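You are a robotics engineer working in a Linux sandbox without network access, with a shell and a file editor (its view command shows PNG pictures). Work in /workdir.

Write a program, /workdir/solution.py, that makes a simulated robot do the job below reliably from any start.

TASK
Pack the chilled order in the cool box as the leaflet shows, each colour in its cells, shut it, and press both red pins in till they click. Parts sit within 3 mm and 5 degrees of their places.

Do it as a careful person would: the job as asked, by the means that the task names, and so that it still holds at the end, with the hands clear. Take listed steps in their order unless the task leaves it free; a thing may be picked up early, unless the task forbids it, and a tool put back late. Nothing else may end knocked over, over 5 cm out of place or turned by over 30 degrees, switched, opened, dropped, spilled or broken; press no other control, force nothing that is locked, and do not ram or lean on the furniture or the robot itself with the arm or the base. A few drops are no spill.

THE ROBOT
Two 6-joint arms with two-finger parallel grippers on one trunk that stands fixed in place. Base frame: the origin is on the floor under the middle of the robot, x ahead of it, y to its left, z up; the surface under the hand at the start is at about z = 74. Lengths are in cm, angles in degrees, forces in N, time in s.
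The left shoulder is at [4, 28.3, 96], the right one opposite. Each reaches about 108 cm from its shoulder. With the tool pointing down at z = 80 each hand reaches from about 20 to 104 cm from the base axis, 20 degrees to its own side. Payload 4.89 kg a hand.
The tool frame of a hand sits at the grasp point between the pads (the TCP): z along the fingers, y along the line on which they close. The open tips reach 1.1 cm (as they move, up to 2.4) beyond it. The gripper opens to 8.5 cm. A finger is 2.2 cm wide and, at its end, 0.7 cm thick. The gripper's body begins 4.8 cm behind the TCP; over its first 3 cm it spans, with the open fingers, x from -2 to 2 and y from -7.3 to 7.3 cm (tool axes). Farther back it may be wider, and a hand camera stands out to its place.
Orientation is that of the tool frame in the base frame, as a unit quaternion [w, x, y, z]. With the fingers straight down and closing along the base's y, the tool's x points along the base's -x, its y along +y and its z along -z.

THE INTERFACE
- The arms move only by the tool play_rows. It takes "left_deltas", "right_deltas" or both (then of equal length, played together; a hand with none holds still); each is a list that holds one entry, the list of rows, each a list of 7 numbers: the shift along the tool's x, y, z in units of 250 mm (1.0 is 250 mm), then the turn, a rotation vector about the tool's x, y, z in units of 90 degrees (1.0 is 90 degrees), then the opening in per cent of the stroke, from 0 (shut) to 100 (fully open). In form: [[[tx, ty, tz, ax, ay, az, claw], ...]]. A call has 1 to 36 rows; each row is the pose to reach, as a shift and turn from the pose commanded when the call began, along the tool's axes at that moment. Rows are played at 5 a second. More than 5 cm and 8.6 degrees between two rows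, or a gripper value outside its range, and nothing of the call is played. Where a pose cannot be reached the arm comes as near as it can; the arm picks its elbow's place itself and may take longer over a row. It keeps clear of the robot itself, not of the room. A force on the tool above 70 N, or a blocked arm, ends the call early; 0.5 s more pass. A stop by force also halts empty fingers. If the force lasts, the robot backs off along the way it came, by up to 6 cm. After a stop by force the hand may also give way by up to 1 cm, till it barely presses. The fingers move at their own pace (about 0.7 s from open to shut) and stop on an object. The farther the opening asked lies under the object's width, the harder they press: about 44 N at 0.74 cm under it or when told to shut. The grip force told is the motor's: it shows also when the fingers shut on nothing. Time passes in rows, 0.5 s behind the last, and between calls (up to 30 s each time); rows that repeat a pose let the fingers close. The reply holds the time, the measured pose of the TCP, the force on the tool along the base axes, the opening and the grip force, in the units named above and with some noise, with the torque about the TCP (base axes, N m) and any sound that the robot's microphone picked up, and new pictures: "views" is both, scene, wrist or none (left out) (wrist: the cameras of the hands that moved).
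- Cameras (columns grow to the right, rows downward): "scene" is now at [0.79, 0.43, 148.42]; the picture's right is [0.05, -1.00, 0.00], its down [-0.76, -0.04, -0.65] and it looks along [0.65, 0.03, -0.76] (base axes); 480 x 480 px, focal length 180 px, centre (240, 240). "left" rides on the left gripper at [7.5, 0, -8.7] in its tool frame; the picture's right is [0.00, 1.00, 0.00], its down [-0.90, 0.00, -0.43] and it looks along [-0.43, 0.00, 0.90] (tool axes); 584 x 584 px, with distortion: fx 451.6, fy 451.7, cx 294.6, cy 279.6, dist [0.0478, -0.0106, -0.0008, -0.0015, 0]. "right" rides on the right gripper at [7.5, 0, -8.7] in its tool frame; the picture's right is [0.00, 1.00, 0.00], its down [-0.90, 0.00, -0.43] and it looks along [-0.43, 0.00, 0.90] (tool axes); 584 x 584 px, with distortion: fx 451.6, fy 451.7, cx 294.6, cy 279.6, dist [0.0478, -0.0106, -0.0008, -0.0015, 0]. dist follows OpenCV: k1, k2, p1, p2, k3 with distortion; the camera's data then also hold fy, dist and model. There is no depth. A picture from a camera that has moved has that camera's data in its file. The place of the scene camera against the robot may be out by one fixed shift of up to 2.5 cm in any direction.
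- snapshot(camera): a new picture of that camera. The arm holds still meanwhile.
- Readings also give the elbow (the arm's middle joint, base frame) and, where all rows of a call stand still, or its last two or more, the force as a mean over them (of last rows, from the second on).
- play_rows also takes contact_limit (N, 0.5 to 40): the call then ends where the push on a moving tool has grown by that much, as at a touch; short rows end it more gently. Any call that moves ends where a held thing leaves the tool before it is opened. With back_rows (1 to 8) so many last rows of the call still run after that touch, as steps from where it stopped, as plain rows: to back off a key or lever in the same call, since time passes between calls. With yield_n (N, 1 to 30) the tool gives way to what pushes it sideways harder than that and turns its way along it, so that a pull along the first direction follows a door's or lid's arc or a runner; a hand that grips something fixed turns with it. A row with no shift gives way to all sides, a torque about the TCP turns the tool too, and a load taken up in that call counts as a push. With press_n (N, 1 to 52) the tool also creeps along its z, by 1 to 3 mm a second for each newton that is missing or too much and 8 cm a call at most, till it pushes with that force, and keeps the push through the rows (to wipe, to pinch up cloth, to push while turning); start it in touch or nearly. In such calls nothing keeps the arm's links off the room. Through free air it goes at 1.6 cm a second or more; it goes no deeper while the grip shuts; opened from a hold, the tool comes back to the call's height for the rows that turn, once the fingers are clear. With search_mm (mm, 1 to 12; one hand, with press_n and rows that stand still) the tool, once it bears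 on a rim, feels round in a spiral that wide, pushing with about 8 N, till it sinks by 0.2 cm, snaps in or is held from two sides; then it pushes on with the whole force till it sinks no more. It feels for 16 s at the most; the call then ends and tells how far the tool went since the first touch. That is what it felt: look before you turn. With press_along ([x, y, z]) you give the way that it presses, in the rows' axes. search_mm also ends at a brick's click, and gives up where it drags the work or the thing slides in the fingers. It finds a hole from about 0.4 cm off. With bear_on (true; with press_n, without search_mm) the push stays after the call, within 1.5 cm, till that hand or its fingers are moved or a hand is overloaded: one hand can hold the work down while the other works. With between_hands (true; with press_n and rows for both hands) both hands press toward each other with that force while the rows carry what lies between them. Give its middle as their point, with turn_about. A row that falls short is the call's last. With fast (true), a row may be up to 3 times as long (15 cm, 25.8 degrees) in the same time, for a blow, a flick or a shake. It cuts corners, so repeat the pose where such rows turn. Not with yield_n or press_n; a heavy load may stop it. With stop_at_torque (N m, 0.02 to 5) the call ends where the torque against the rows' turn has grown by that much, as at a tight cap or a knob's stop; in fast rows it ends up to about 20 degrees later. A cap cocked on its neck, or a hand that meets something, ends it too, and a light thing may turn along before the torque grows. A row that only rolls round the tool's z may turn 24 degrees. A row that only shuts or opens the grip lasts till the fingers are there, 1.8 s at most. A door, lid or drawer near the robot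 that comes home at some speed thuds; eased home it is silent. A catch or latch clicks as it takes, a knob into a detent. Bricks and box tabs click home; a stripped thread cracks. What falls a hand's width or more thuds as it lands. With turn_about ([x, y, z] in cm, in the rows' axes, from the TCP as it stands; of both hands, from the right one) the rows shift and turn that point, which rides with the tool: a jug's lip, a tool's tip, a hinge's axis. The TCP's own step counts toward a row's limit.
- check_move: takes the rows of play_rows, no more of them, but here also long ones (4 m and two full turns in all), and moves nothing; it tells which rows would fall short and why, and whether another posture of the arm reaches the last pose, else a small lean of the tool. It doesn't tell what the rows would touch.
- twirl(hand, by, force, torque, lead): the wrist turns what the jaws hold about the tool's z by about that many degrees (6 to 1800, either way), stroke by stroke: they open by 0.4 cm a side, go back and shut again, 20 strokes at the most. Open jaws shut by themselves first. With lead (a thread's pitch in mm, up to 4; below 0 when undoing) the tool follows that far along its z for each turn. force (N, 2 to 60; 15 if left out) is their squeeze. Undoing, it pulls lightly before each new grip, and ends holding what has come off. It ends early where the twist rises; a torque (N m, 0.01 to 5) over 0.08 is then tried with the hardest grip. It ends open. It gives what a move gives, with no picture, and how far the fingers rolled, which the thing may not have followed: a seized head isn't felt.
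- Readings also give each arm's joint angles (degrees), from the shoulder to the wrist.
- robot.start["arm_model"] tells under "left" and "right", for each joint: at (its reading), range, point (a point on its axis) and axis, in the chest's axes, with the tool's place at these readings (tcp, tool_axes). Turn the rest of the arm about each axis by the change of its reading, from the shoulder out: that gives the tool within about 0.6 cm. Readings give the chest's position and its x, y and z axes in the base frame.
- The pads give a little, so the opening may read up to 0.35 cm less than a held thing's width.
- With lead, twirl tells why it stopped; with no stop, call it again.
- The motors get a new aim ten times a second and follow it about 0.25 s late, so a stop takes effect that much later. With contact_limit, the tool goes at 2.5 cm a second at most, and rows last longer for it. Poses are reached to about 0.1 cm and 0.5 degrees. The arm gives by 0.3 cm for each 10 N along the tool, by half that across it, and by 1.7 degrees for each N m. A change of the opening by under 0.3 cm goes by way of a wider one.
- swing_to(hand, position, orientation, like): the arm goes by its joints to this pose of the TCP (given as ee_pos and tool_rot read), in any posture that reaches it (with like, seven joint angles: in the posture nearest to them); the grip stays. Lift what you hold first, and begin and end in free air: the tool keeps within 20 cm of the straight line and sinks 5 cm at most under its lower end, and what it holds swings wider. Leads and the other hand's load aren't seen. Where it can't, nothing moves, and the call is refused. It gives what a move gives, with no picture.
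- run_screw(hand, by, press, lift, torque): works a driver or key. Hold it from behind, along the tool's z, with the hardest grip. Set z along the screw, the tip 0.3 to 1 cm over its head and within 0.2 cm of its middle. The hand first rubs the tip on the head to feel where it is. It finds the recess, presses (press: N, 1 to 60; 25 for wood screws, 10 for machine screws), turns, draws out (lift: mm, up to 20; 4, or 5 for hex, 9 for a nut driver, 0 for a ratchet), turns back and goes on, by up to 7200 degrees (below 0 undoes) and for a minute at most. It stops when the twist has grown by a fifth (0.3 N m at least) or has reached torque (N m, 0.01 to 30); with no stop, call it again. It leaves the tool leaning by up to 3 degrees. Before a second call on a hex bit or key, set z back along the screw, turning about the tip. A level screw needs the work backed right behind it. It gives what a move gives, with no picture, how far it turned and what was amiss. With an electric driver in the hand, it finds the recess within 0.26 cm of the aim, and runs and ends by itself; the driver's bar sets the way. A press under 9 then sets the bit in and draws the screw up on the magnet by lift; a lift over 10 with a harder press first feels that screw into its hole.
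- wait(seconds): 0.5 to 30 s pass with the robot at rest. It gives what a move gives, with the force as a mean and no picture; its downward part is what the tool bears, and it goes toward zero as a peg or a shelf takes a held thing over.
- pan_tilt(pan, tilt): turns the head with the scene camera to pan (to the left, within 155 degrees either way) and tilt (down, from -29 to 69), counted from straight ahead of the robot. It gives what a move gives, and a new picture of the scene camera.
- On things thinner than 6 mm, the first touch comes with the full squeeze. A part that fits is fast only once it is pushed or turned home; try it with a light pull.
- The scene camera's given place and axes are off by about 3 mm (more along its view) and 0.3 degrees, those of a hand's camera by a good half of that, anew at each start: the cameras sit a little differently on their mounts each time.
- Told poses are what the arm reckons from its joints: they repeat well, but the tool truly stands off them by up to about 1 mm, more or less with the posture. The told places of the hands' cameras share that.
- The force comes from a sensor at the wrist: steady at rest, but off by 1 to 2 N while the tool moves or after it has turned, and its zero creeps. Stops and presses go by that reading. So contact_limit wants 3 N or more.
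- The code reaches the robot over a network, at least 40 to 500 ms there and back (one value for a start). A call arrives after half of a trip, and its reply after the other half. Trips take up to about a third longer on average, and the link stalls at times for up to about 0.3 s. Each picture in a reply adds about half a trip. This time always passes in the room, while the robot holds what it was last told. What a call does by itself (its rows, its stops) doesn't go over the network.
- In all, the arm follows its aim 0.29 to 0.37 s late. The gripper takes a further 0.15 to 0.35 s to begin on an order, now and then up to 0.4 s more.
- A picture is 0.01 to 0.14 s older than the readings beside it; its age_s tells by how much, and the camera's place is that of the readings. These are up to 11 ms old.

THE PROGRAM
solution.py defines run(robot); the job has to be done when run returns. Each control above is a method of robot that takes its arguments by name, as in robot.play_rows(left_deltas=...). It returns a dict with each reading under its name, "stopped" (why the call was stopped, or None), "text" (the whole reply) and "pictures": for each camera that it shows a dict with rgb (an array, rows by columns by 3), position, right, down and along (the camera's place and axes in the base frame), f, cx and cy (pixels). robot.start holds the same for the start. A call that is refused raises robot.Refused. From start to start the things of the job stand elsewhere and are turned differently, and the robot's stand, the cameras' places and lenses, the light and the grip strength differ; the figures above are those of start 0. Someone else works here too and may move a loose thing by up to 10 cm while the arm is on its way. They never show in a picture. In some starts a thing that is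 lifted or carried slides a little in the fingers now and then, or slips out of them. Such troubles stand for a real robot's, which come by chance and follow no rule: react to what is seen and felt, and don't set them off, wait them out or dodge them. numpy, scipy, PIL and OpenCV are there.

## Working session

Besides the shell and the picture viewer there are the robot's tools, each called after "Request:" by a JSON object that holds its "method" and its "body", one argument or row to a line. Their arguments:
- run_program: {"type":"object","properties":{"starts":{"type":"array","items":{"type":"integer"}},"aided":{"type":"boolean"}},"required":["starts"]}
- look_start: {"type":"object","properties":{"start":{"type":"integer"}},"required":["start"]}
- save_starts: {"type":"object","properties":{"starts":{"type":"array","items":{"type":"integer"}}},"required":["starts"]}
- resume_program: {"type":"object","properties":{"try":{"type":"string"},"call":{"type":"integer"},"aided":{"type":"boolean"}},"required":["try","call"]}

Start 0 reads:
t: 0.0
left_ee_pos: [51.62, 21.8, 108.38]
left_tool_rot: [0.0, 0.0, 1.0, 0.0]
left_contact_force: [0.0, 0.0, 0.0]
left_ft_torque: [0.0, 0.0, 0.0]
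left_grip_width: 8.51
left_grasp_force: 0.1
left_joint angles: [8.3, -0.9, 0.0, 99.6, 98.7, 90.0, 8.3]
left_elbow: [5.2, 41.41, 138.5]
right_ee_pos: [67.17, -37.42, 107.74]
right_tool_rot: [0.001, -0.001, 1.0, -0.001]
right_contact_force: [0.0, 0.0, 0.0]
right_ft_torque: [0.0, 0.0, 0.0]
right_grip_width: 8.51
right_grasp_force: 0.1
right_joint angles: [-8.3, 15.0, 0.0, 82.5, 97.6, 90.1, -8.4]
right_elbow: [17.0, -42.91, 137.1]
chest position: [0.0, -0.0, 96.02]
chest axes: [[1.0, 0.0004, 0.0], [-0.0004, 1.0, 0.0], [0.0, 0.0, 1.0]]
head pan, tilt: [2.6, 49.2]
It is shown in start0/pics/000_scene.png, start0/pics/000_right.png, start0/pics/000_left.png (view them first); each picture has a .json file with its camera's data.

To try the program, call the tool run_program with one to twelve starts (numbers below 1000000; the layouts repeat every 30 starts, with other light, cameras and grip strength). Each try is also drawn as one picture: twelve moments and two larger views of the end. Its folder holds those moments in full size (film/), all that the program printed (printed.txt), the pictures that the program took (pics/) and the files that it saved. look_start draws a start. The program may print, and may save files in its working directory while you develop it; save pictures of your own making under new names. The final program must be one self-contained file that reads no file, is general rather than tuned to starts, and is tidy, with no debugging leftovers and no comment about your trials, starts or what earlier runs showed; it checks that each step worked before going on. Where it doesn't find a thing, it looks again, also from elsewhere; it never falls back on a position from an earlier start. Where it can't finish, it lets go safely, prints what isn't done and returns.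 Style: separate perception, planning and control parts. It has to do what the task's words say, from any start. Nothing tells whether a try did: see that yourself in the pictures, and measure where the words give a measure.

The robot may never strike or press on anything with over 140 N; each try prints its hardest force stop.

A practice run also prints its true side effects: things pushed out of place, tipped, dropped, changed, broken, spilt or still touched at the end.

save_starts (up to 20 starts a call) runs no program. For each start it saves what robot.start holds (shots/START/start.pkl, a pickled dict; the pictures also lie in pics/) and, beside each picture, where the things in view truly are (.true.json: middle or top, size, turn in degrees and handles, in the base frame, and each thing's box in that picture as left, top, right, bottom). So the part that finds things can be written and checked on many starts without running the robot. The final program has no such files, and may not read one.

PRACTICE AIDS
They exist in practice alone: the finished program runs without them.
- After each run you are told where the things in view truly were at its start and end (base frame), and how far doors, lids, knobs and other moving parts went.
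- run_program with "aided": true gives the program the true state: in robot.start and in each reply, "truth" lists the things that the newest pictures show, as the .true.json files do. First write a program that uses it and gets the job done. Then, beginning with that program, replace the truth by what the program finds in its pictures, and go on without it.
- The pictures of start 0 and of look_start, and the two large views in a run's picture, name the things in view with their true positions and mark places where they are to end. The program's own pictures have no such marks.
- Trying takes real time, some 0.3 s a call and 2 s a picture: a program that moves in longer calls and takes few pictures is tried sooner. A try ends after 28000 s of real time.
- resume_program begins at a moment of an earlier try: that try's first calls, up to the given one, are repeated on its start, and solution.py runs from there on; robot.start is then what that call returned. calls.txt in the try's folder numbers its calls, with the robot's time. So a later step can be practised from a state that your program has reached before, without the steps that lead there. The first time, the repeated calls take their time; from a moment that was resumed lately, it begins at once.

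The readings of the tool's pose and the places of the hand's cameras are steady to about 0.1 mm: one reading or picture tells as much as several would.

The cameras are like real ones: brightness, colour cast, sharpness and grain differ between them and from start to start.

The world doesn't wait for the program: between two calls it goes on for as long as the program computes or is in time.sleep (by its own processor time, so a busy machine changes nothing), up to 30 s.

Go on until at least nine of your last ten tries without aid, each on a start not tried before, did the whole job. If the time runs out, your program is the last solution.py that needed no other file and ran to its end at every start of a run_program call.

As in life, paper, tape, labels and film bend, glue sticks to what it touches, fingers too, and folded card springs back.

```bash
cd /workdir; ls -laR . | head -50; cat start0/pics/*.json; nproc; free -g; python3 -c "import numpy, scipy, cv2, PIL; print(numpy.__version__, scipy.__version__, cv2.__version__, PIL.__version__)"; python3 --version
```

```text
.:
total 16
drwxr-xr-x  4 agent agent 4096 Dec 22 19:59 .
drwxr-xr-x 22 root  root  4096 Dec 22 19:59 ..
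drwxr-xr-x  2 agent agent 4096 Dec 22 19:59 pics
drwxr-xr-x  3 agent agent 4096 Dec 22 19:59 start0

./pics:
total 8
drwxr-xr-x 2 agent agent 4096 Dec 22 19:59 .
drwxr-xr-x 4 agent agent 4096 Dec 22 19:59 ..

./start0:
total 12
drwxr-xr-x 3 agent agent 4096 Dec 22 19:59 .
drwxr-xr-x 4 agent agent 4096 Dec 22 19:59 ..
drwxr-xr-x 2 agent agent 4096 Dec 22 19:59 pics

./start0/pics:
total 1272
drwxr-xr-x 2 agent agent   4096 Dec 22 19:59 .
drwxr-xr-x 3 agent agent   4096 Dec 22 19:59 ..
-rw-r--r-- 1 agent agent    275 Jan  1  1970 000_left.json
-rw-r--r-- 1 agent agent 418175 Jan  1  1970 000_left.png
-rw-r--r-- 1 agent agent    276 Jan  1  1970 000_right.json
-rw-r--r-- 1 agent agent 500799 Jan  1  1970 000_right.png
-rw-r--r-- 1 agent agent    194 Jan  1  1970 000_scene.json
-rw-r--r-- 1 agent agent 354468 Jan  1  1970 000_scene.png
{"position": [44.18, 21.86, 117.05], "right": [-0.0002, 1.0, -0.0008], "down": [0.9026, 0.0006, 0.4305], "along": [0.4305, -0.0007, -0.9026], "f": 451.6, "cx": 294.6, "cy": 279.6, "fy": 451.7, "dist": [0.0478, -0.0106, -0.0008, -0.0015, 0], "model": "radial", "age_s": 0.033}{"position": [59.58, -37.38, 116.63], "right": [-0.0009, 1.0, -0.0031], "down": [0.9021, 0.0021, 0.4316], "along": [0.4316, -0.0025, -0.9021], "f": 451.6, "cx": 294.6, "cy": 279.6, "fy": 451.7, "dist": [0.0478, -0.0106, -0.0008, -0.0015, 0], "model": "radial", "age_s": 0.041}{"position": [0.79, 0.43, 148.42], "right": [0.0466, -0.9989, 0.0], "down": [-0.7564, -0.0353, -0.6532], "along": [0.6524, 0.0304, -0.7572], "f": 179.9, "cx": 240.0, "cy": 240.0, "age_s": 0.035}2
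               total        used        free      shared  buff/cache   available
Mem:               3           0           3           0           0           3
Swap:              0           0           0
2.3.5 1.16.1 4.12.0 12.3.0
Python 3.13.15
```

View /workdir/start0/pics/000_scene.png

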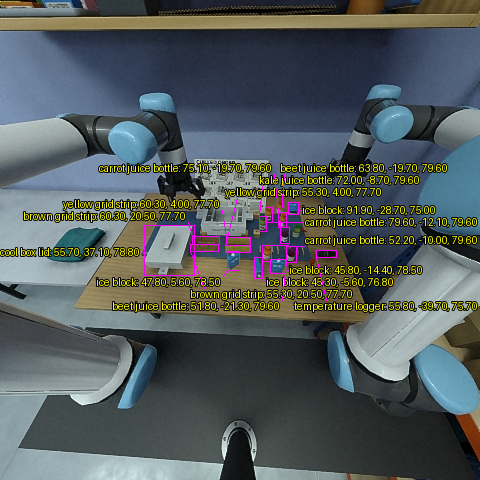

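View /workdir/start0/pics/000_right.png

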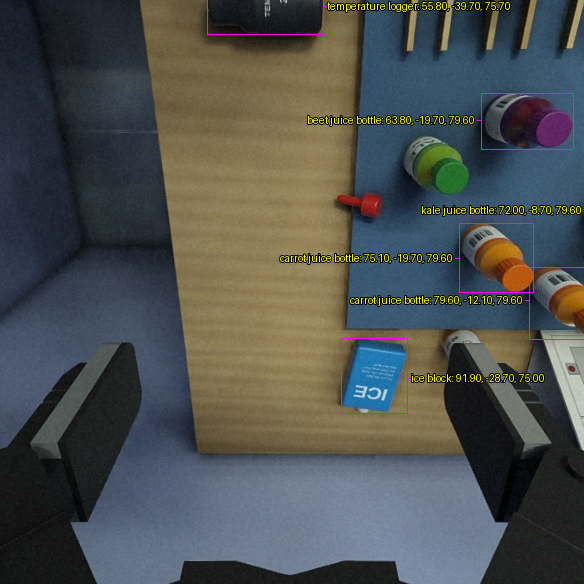

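View /workdir/start0/pics/000_left.png

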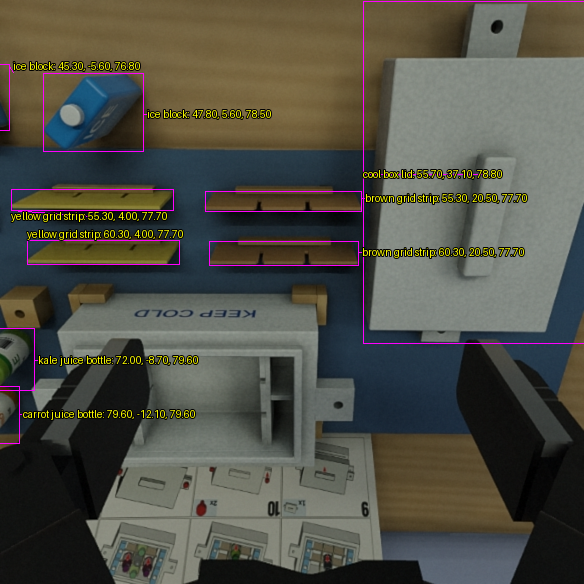

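Request:
{"method": "save_starts", "body": {
  "starts": [0,1,2,3,4,5,6,7,8,9,10,11,12,13,14,15,16,17,18,19]
}}

```text
shots/0: start.pkl, pics/000_scene.true.json, pics/000_right.true.json, pics/000_left.true.json
shots/1: start.pkl, pics/000_scene.true.json, pics/000_right.true.json, pics/000_left.true.json
shots/2: start.pkl, pics/000_scene.true.json, pics/000_right.true.json, pics/000_left.true.json
shots/3: start.pkl, pics/000_scene.true.json, pics/000_right.true.json, pics/000_left.true.json
shots/4: start.pkl, pics/000_scene.true.json, pics/000_right.true.json, pics/000_left.true.json
shots/5: start.pkl, pics/000_scene.true.json, pics/000_right.true.json, pics/000_left.true.json
shots/6: start.pkl, pics/000_scene.true.json, pics/000_right.true.json, pics/000_left.true.json
shots/7: start.pkl, pics/000_scene.true.json, pics/000_right.true.json, pics/000_left.true.json
shots/8: start.pkl, pics/000_scene.true.json, pics/000_right.true.json, pics/000_left.true.json
shots/9: start.pkl, pics/000_scene.true.json, pics/000_right.true.json, pics/000_left.true.json
shots/10: start.pkl, pics/000_scene.true.json, pics/000_right.true.json, pics/000_left.true.json
shots/11: start.pkl, pics/000_scene.true.json, pics/000_right.true.json, pics/000_left.true.json
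shots/12: start.pkl, pics/000_scene.true.json, pics/000_right.true.json, pics/000_left.true.json
shots/13: start.pkl, pics/000_scene.true.json, pics/000_right.true.json, pics/000_left.true.json
shots/14: start.pkl, pics/000_scene.true.json, pics/000_right.true.json, pics/000_left.true.json
shots/15: start.pkl, pics/000_scene.true.json, pics/000_right.true.json, pics/000_left.true.json
shots/16: start.pkl, pics/000_scene.true.json, pics/000_right.true.json, pics/000_left.true.json
shots/17: start.pkl, pics/000_scene.true.json, pics/000_right.true.json, pics/000_left.true.json
shots/18: start.pkl, pics/000_scene.true.json, pics/000_right.true.json, pics/000_left.true.json
shots/19: start.pkl, pics/000_scene.true.json, pics/000_right.true.json, pics/000_left.true.json
```

Request:
{"method": "look_start", "body": {
  "start": 1
}}

```text
t: 0.0
left_ee_pos: [54.48, 13.04, 111.74]
left_tool_rot: [0.0, -0.001, 1.0, 0.0]
left_contact_force: [0.0, 0.0, 0.0]
left_ft_torque: [0.0, 0.0, 0.0]
left_grip_width: 8.52
left_grasp_force: 0.2
left_joint angles: [17.1, 7.8, 0.0, 85.4, 93.2, 90.0, 17.2]
left_elbow: [11.29, 39.61, 138.1]
right_ee_pos: [57.28, -37.85, 107.23]
right_tool_rot: [0.001, 0.0, 1.0, -0.001]
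right_contact_force: [0.0, 0.0, 0.0]
right_ft_torque: [0.0, 0.0, 0.0]
right_grip_width: 8.52
right_grasp_force: 0.1
right_joint angles: [-10.4, 1.4, 0.0, 99.0, 100.5, 90.1, -10.4]
right_elbow: [7.19, -41.51, 138.5]
chest position: [0.02, 0.0, 95.99]
chest axes: [[1.0, 0.0004, 0.0], [-0.0004, 1.0, 0.0], [0.0, 0.0, 1.0]]
head pan, tilt: [-1.3, 37.2]
pictures: runs/002_start1/pics/000_scene.png, runs/002_start1/pics/000_right.png, runs/002_start1/pics/000_left.png
```

```bash
cd /workdir; ls shots/0 shots/0/pics; cat shots/0/pics/*true.json; python3 -c "
import pickle
d=pickle.load(open('shots/0/start.pkl','rb'))
for k,v in d.items():
    if k=='pictures':
        for c,p in v.items(): print(c,{a:(b if a!='rgb' else b.shape) for a,b in p.items()})
    else: print(k,repr(v))
"
```

```text
shots/0:
pics
start.pkl

shots/0/pics:
000_left.json
000_left.png
000_left.true.json
000_right.json
000_right.png
000_right.true.json
000_scene.json
000_scene.png
000_scene.true.json
{"time_s": 0.0, "things": [{"name": "cool box lid", "centre": [55.7, 37.1, 78.8], "size": [30.6, 16.7, 7.2], "yaw": 180.0, "tilt": 0, "foot_top_z": [75.2, 82.4], "box": [363, 1, 605, 343]}, {"name": "ice block", "centre": [47.8, 5.6, 78.5], "size": [2.1, 5.6, 9.1], "yaw": 44.0, "tilt": 0, "foot_top_z": [74.0, 83.1], "box": [43, 73, 143, 151]}, {"name": "ice block", "centre": [45.3, -5.6, 76.8], "size": [2.1, 5.6, 9.1], "yaw": -81.0, "tilt": 90, "foot_top_z": [74.0, 79.6], "box": [-16, 64, 9, 130]}, {"name": "ice block", "centre": [91.9, -28.7, 75.0], "size": [2.1, 5.6, 9.1], "yaw": -105.0, "tilt": 90, "foot_top_z": [74.0, 76.1]}, {"name": "ice block", "centre": [45.8, -14.4, 78.5], "size": [2.1, 5.6, 9.1], "yaw": 177.0, "tilt": 0, "foot_top_z": [74.0, 83.1]}, {"name": "brown grid strip", "centre": [60.3, 20.5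, 77.7], "size": [13.3, 0.3, 5.0], "yaw": -90.0, "tilt": 0, "foot_top_z": [75.2, 80.2], "box": [209, 241, 358, 265]}, {"name": "yellow grid strip", "centre": [60.3, 4.0, 77.7], "size": [12.2, 0.3, 5.0], "yaw": -90.0, "tilt": 0, "foot_top_z": [75.2, 80.2], "box": [27, 240, 179, 264]}, {"name": "brown grid strip", "centre": [55.3, 20.5, 77.7], "size": [13.3, 0.3, 5.0], "yaw": -90.0, "tilt": 0, "foot_top_z": [75.2, 80.2], "box": [205, 191, 361, 211]}, {"name": "yellow grid strip", "centre": [55.3, 4.0, 77.7], "size": [12.2, 0.3, 5.0], "yaw": -90.0, "tilt": 0, "foot_top_z": [75.2, 80.2], "box": [11, 189, 173, 210]}, {"name": "carrot juice bottle", "centre": [79.6, -12.1, 79.6], "size": [3.6, 3.6, 8.8], "yaw": 158.0, "tilt": 0, "foot_top_z": [75.2, 84.0], "box": [-15, 386, 19, 443]}, {"name": "kale juice bottle", "centre": [72.0, -8.7, 79.6], "size": [3.6, 3.6, 8.8], "yaw": 138.0, "tilt": 0, "foot_top_z": [75.2, 84.0], "box": [-14, 328, 34, 390]}, {"name": "carrot juice bottle", "centre": [52.2, -10.0, 79.6], "size": [3.6, 3.6, 8.8], "yaw": -76.0, "tilt": 0, "foot_top_z": [75.2, 84.0]}, {"name": "beet juice bottle", "centre": [63.8, -19.7, 79.6], "size": [3.6, 3.6, 8.8], "yaw": 174.0, "tilt": 0, "foot_top_z": [75.2, 84.0]}, {"name": "temperature logger", "centre": [55.8, -39.7, 75.7], "size": [3.5, 3.5, 8.6], "yaw": -180.0, "tilt": 90, "foot_top_z": [73.3, 78.2]}, {"name": "beet juice bottle", "centre": [51.8, -21.3, 79.6], "size": [3.6, 3.6, 8.8], "yaw": 39.0, "tilt": 0, "foot_top_z": [75.2, 84.0]}, {"name": "carrot juice bottle", "centre": [75.1, -19.7, 79.6], "size": [3.6, 3.6, 8.8], "yaw": -175.0, "tilt": 0, "foot_top_z": [75.2, 84.0]}]}{"time_s": 0.0, "things": [{"name": "cool box lid", "centre": [55.7, 37.1, 78.8], "size": [30.6, 16.7, 7.2], "yaw": 180.0, "tilt": 0, "foot_top_z":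 [75.2, 82.4]}, {"name": "ice block", "centre": [47.8, 5.6, 78.5], "size": [2.1, 5.6, 9.1], "yaw": 44.0, "tilt": 0, "foot_top_z": [74.0, 83.1]}, {"name": "ice block", "centre": [45.3, -5.6, 76.8], "size": [2.1, 5.6, 9.1], "yaw": -81.0, "tilt": 90, "foot_top_z": [74.0, 79.6]}, {"name": "ice block", "centre": [91.9, -28.7, 75.0], "size": [2.1, 5.6, 9.1], "yaw": -105.0, "tilt": 90, "foot_top_z": [74.0, 76.1], "box": [341, 338, 407, 413]}, {"name": "ice block", "centre": [45.8, -14.4, 78.5], "size": [2.1, 5.6, 9.1], "yaw": 177.0, "tilt": 0, "foot_top_z": [74.0, 83.1]}, {"name": "brown grid strip", "centre": [60.3, 20.5, 77.7], "size": [13.3, 0.3, 5.0], "yaw": -90.0, "tilt": 0, "foot_top_z": [75.2, 80.2]}, {"name": "yellow grid strip", "centre": [60.3, 4.0, 77.7], "size": [12.2, 0.3, 5.0], "yaw": -90.0, "tilt": 0, "foot_top_z": [75.2, 80.2]}, {"name": "brown grid strip", "centre": [55.3, 20.5, 77.7], "size": [13.3, 0.3, 5.0], "yaw": -90.0, "tilt": 0, "foot_top_z": [75.2, 80.2]}, {"name": "yellow grid strip", "centre": [55.3, 4.0, 77.7], "size": [12.2, 0.3, 5.0], "yaw": -90.0, "tilt": 0, "foot_top_z": [75.2, 80.2]}, {"name": "carrot juice bottle", "centre": [79.6, -12.1, 79.6], "size": [3.6, 3.6, 8.8], "yaw": 158.0, "tilt": 0, "foot_top_z": [75.2, 84.0], "box": [529, 267, 601, 339]}, {"name": "kale juice bottle", "centre": [72.0, -8.7, 79.6], "size": [3.6, 3.6, 8.8], "yaw": 138.0, "tilt": 0, "foot_top_z": [75.2, 84.0], "box": [584, 193, 601, 232]}, {"name": "carrot juice bottle", "centre": [52.2, -10.0, 79.6], "size": [3.6, 3.6, 8.8], "yaw": -76.0, "tilt": 0, "foot_top_z": [75.2, 84.0]}, {"name": "beet juice bottle", "centre": [63.8, -19.7, 79.6], "size": [3.6, 3.6, 8.8], "yaw": 174.0, "tilt": 0, "foot_top_z": [75.2, 84.0], "box": [481, 93, 573, 149]}, {"name": "temperature logger",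 "centre": [55.8, -39.7, 75.7], "size": [3.5, 3.5, 8.6], "yaw": -180.0, "tilt": 90, "foot_top_z": [73.3, 78.2], "box": [207, -22, 323, 34]}, {"name": "beet juice bottle", "centre": [51.8, -21.3, 79.6], "size": [3.6, 3.6, 8.8], "yaw": 39.0, "tilt": 0, "foot_top_z": [75.2, 84.0]}, {"name": "carrot juice bottle", "centre": [75.1, -19.7, 79.6], "size": [3.6, 3.6, 8.8], "yaw": -175.0, "tilt": 0, "foot_top_z": [75.2, 84.0], "box": [459, 223, 533, 292]}]}{"time_s": 0.0, "things": [{"name": "cool box lid", "centre": [55.7, 37.1, 78.8], "size": [30.6, 16.7, 7.2], "yaw": 180.0, "tilt": 0, "foot_top_z": [75.2, 82.4], "box": [144, 225, 194, 275]}, {"name": "ice block", "centre": [47.8, 5.6, 78.5], "size": [2.1, 5.6, 9.1], "yaw": 44.0, "tilt": 0, "foot_top_z": [74.0, 83.1], "box": [227, 251, 239, 270]}, {"name": "ice block", "centre": [45.3, -5.6, 76.8], "size": [2.1, 5.6, 9.1], "yaw": -81.0, "tilt": 90, "foot_top_z": [74.0, 79.6], "box": [254, 257, 262, 278]}, {"name": "ice block", "centre": [91.9, -28.7, 75.0], "size": [2.1, 5.6, 9.1], "yaw": -105.0, "tilt": 90, "foot_top_z": [74.0, 76.1], "box": [288, 202, 298, 214]}, {"name": "ice block", "centre": [45.8, -14.4, 78.5], "size": [2.1, 5.6, 9.1], "yaw": 177.0, "tilt": 0, "foot_top_z": [74.0, 83.1], "box": [270, 259, 285, 273]}, {"name": "brown grid strip", "centre": [60.3, 20.5, 77.7], "size": [13.3, 0.3, 5.0], "yaw": -90.0, "tilt": 0, "foot_top_z": [75.2, 80.2], "box": [192, 236, 219, 244]}, {"name": "yellow grid strip", "centre": [60.3, 4.0, 77.7], "size": [12.2, 0.3, 5.0], "yaw": -90.0, "tilt": 0, "foot_top_z": [75.2, 80.2], "box": [226, 237, 250, 245]}, {"name": "brown grid strip", "centre": [55.3, 20.5, 77.7], "size": [13.3, 0.3, 5.0], "yaw": -90.0, "tilt": 0, "foot_top_z": [75.2, 80.2], "box": [190, 244, 218, 251]}, {"name": "yellow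 grid strip", "centre": [55.3, 4.0, 77.7], "size": [12.2, 0.3, 5.0], "yaw": -90.0, "tilt": 0, "foot_top_z": [75.2, 80.2], "box": [225, 245, 250, 252]}, {"name": "carrot juice bottle", "centre": [79.6, -12.1, 79.6], "size": [3.6, 3.6, 8.8], "yaw": 158.0, "tilt": 0, "foot_top_z": [75.2, 84.0], "box": [265, 207, 272, 222]}, {"name": "kale juice bottle", "centre": [72.0, -8.7, 79.6], "size": [3.6, 3.6, 8.8], "yaw": 138.0, "tilt": 0, "foot_top_z": [75.2, 84.0], "box": [259, 216, 266, 231]}, {"name": "carrot juice bottle", "centre": [52.2, -10.0, 79.6], "size": [3.6, 3.6, 8.8], "yaw": -76.0, "tilt": 0, "foot_top_z": [75.2, 84.0], "box": [262, 245, 271, 261]}, {"name": "beet juice bottle", "centre": [63.8, -19.7, 79.6], "size": [3.6, 3.6, 8.8], "yaw": 174.0, "tilt": 0, "foot_top_z": [75.2, 84.0], "box": [280, 227, 289, 243]}, {"name": "temperature logger", "centre": [55.8, -39.7, 75.7], "size": [3.5, 3.5, 8.6], "yaw": -180.0, "tilt": 90, "foot_top_z": [73.3, 78.2], "box": [316, 250, 336, 257]}, {"name": "beet juice bottle", "centre": [51.8, -21.3, 79.6], "size": [3.6, 3.6, 8.8], "yaw": 39.0, "tilt": 0, "foot_top_z": [75.2, 84.0], "box": [286, 246, 296, 262]}, {"name": "carrot juice bottle", "centre": [75.1, -19.7, 79.6], "size": [3.6, 3.6, 8.8], "yaw": -175.0, "tilt": 0, "foot_top_z": [75.2, 84.0], "box": [278, 212, 286, 227]}]}stopped None
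text 't: 0.0\nleft_ee_pos: [51.62, 21.8, 108.38]\nleft_tool_rot: [0.0, 0.0, 1.0, 0.0]\nleft_contact_force: [0.0, 0.0, 0.0]\nleft_ft_torque: [0.0, 0.0, 0.0]\nleft_grip_width: 8.51\nleft_grasp_force: 0.1\nleft_joint angles: [8.3, -0.9, 0.0, 99.6, 98.7, 90.0, 8.3]\nleft_elbow: [5.2, 41.41, 138.5]\nright_ee_pos: [67.17, -37.42, 107.74]\nright_tool_rot: [0.001, -0.001, 1.0, -0.001]\nright_contact_force: [0.0, 0.0, 0.0]\nright_ft_torque: [0.0, 0.0, 0.0]\nright_grip_width: 8.51\nright_grasp_force: 0.1\nright_joint angles: [-8.3, 15.0, 0.0, 82.5, 97.6, 90.1, -8.4]\nright_elbow: [17.0, -42.91, 137.1]\nchest position: [0.0, -0.0, 96.02]\nchest axes: [[1.0, 0.0004, 0.0], [-0.0004, 1.0, 0.0], [0.0, 0.0, 1.0]]\nhead pan, tilt: [2.6, 49.2]'
t 0.0
left_ee_pos [51.62, 21.8, 108.38]
left_tool_rot [0.0, 0.0, 1.0, 0.0]
left_contact_force [0.0, 0.0, 0.0]
left_ft_torque [0.0, 0.0, 0.0]
left_grip_width 8.51
left_grasp_force 0.1
left_joint angles [8.3, -0.9, 0.0, 99.6, 98.7, 90.0, 8.3]
left_elbow [5.2, 41.41, 138.5]
right_ee_pos [67.17, -37.42, 107.74]
right_tool_rot [0.001, -0.001, 1.0, -0.001]
right_contact_force [0.0, 0.0, 0.0]
right_ft_torque [0.0, 0.0, 0.0]
right_grip_width 8.51
right_grasp_force 0.1
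right_joint angles [-8.3, 15.0, 0.0, 82.5, 97.6, 90.1, -8.4]
right_elbow [17.0, -42.91, 137.1]
chest position [0.0, -0.0, 96.02]
chest axes [[1.0, 0.0004, 0.0], [-0.0004, 1.0, 0.0], [0.0, 0.0, 1.0]]
head pan, tilt [2.6, 49.2]
scene {'position': array([  0.79,   0.43, 148.42]), 'right': array([ 0.0466, -0.9989,  0.    ]), 'down': array([-0.7564, -0.0353, -0.6532]), 'along': array([ 0.6524,  0.0304, -0.7572]), 'f': 179.9, 'cx': 240.0, 'cy': 240.0, 'age_s': 0.035, 'rgb': (480, 480, 3)}
right {'position': array([ 59.58, -37.38, 116.63]), 'right': array([-9.0e-04,  1.0e+00, -3.1e-03]), 'down': array([0.9021, 0.0021, 0.4316]), 'along': array([ 0.4316, -0.0025, -0.9021]), 'f': 451.6, 'cx': 294.6, 'cy': 279.6, 'fy': 451.7, 'dist': array([ 0.0478, -0.0106, -0.0008, -0.0015,  0.    ]), 'model': 'radial', 'age_s': 0.041, 'rgb': (584, 584, 3)}
left {'position': array([ 44.18,  21.86, 117.05]), 'right': array([-2.e-04,  1.e+00, -8.e-04]), 'down': array([9.026e-01, 6.000e-04, 4.305e-01]), 'along': array([ 4.305e-01, -7.000e-04, -9.026e-01]), 'f': 451.6, 'cx': 294.6, 'cy': 279.6, 'fy': 451.7, 'dist': array([ 0.0478, -0.0106, -0.0008, -0.0015,  0.    ]), 'model': 'radial', 'age_s': 0.033, 'rgb': (584, 584, 3)}
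arm_model {'left': {'at': [8.3, -0.9, 0.0, 99.59, 98.69, 89.98, 8.3], 'range': [[-170.0, 170.0], [-95.0, 112.0], [0.0, 0.0], [2.0, 164.0], [-66.0, 273.0], [-170.0, 170.0], [-175.0, 175.0]], 'point': [[6.0, 42.0, 0.0], [4.01, 28.34, 0.0], [4.01, 28.34, 0.0], [5.24, 41.4, 42.49], [43.58, 35.81, 36.57], [41.75, 23.24, 36.57], [51.64, 21.8, 26.57]], 'axis': [[0.0, 0.0, -1.0], [0.1443, 0.9895, 0.0], [0.0, 0.0, 0.0], [0.1443, 0.9895, 0.0], [-0.1443, -0.9895, 0.0], [0.9895, -0.1443, -0.0001], [0.0002, 0.0003, 1.0]], 'slides': [False, False, False, False, False, False, False], 'tcp': [51.64, 21.79, 12.36], 'tool_axes': [[-1.0, -0.0001, 0.0002], [-0.0001, 1.0, -0.0003], [-0.0002, -0.0003, -1.0]]}, 'right': {'at': [-8.31, 14.95, 0.0, 82.53, 97.56, 90.13, -8.35], 'range': [[-170.0, 170.0], [-95.0, 112.0], [0.0, 0.0], [2.0, 164.0], [-66.0, 273.0], [-170.0, 170.0], [-175.0, 175.0]], 'point': [[6.0, -42.0, 0.0], [7.99, -28.35, 0.0], [7.99, -28.35, 0.0], [16.95, -42.89, 41.06], [55.41, -48.51, 35.95], [57.25, -35.94, 35.95], [67.15, -37.41, 25.97]], 'axis': [[0.0, 0.0, 1.0], [0.1445, 0.9895, 0.0], [0.0, 0.0, 0.0], [0.1445, 0.9895, 0.0], [-0.1445, -0.9895, 0.0], [-0.9895, 0.1445, -0.0012], [0.0009, -0.0024, -1.0]], 'slides': [False, False, False, False, False, False, False], 'tcp': [67.16, -37.45, 11.76], 'tool_axes': [[-1.0, -0.0008, -0.0009], [-0.0008, 1.0, -0.0024], [0.0009, -0.0024, -1.0]]}}
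```

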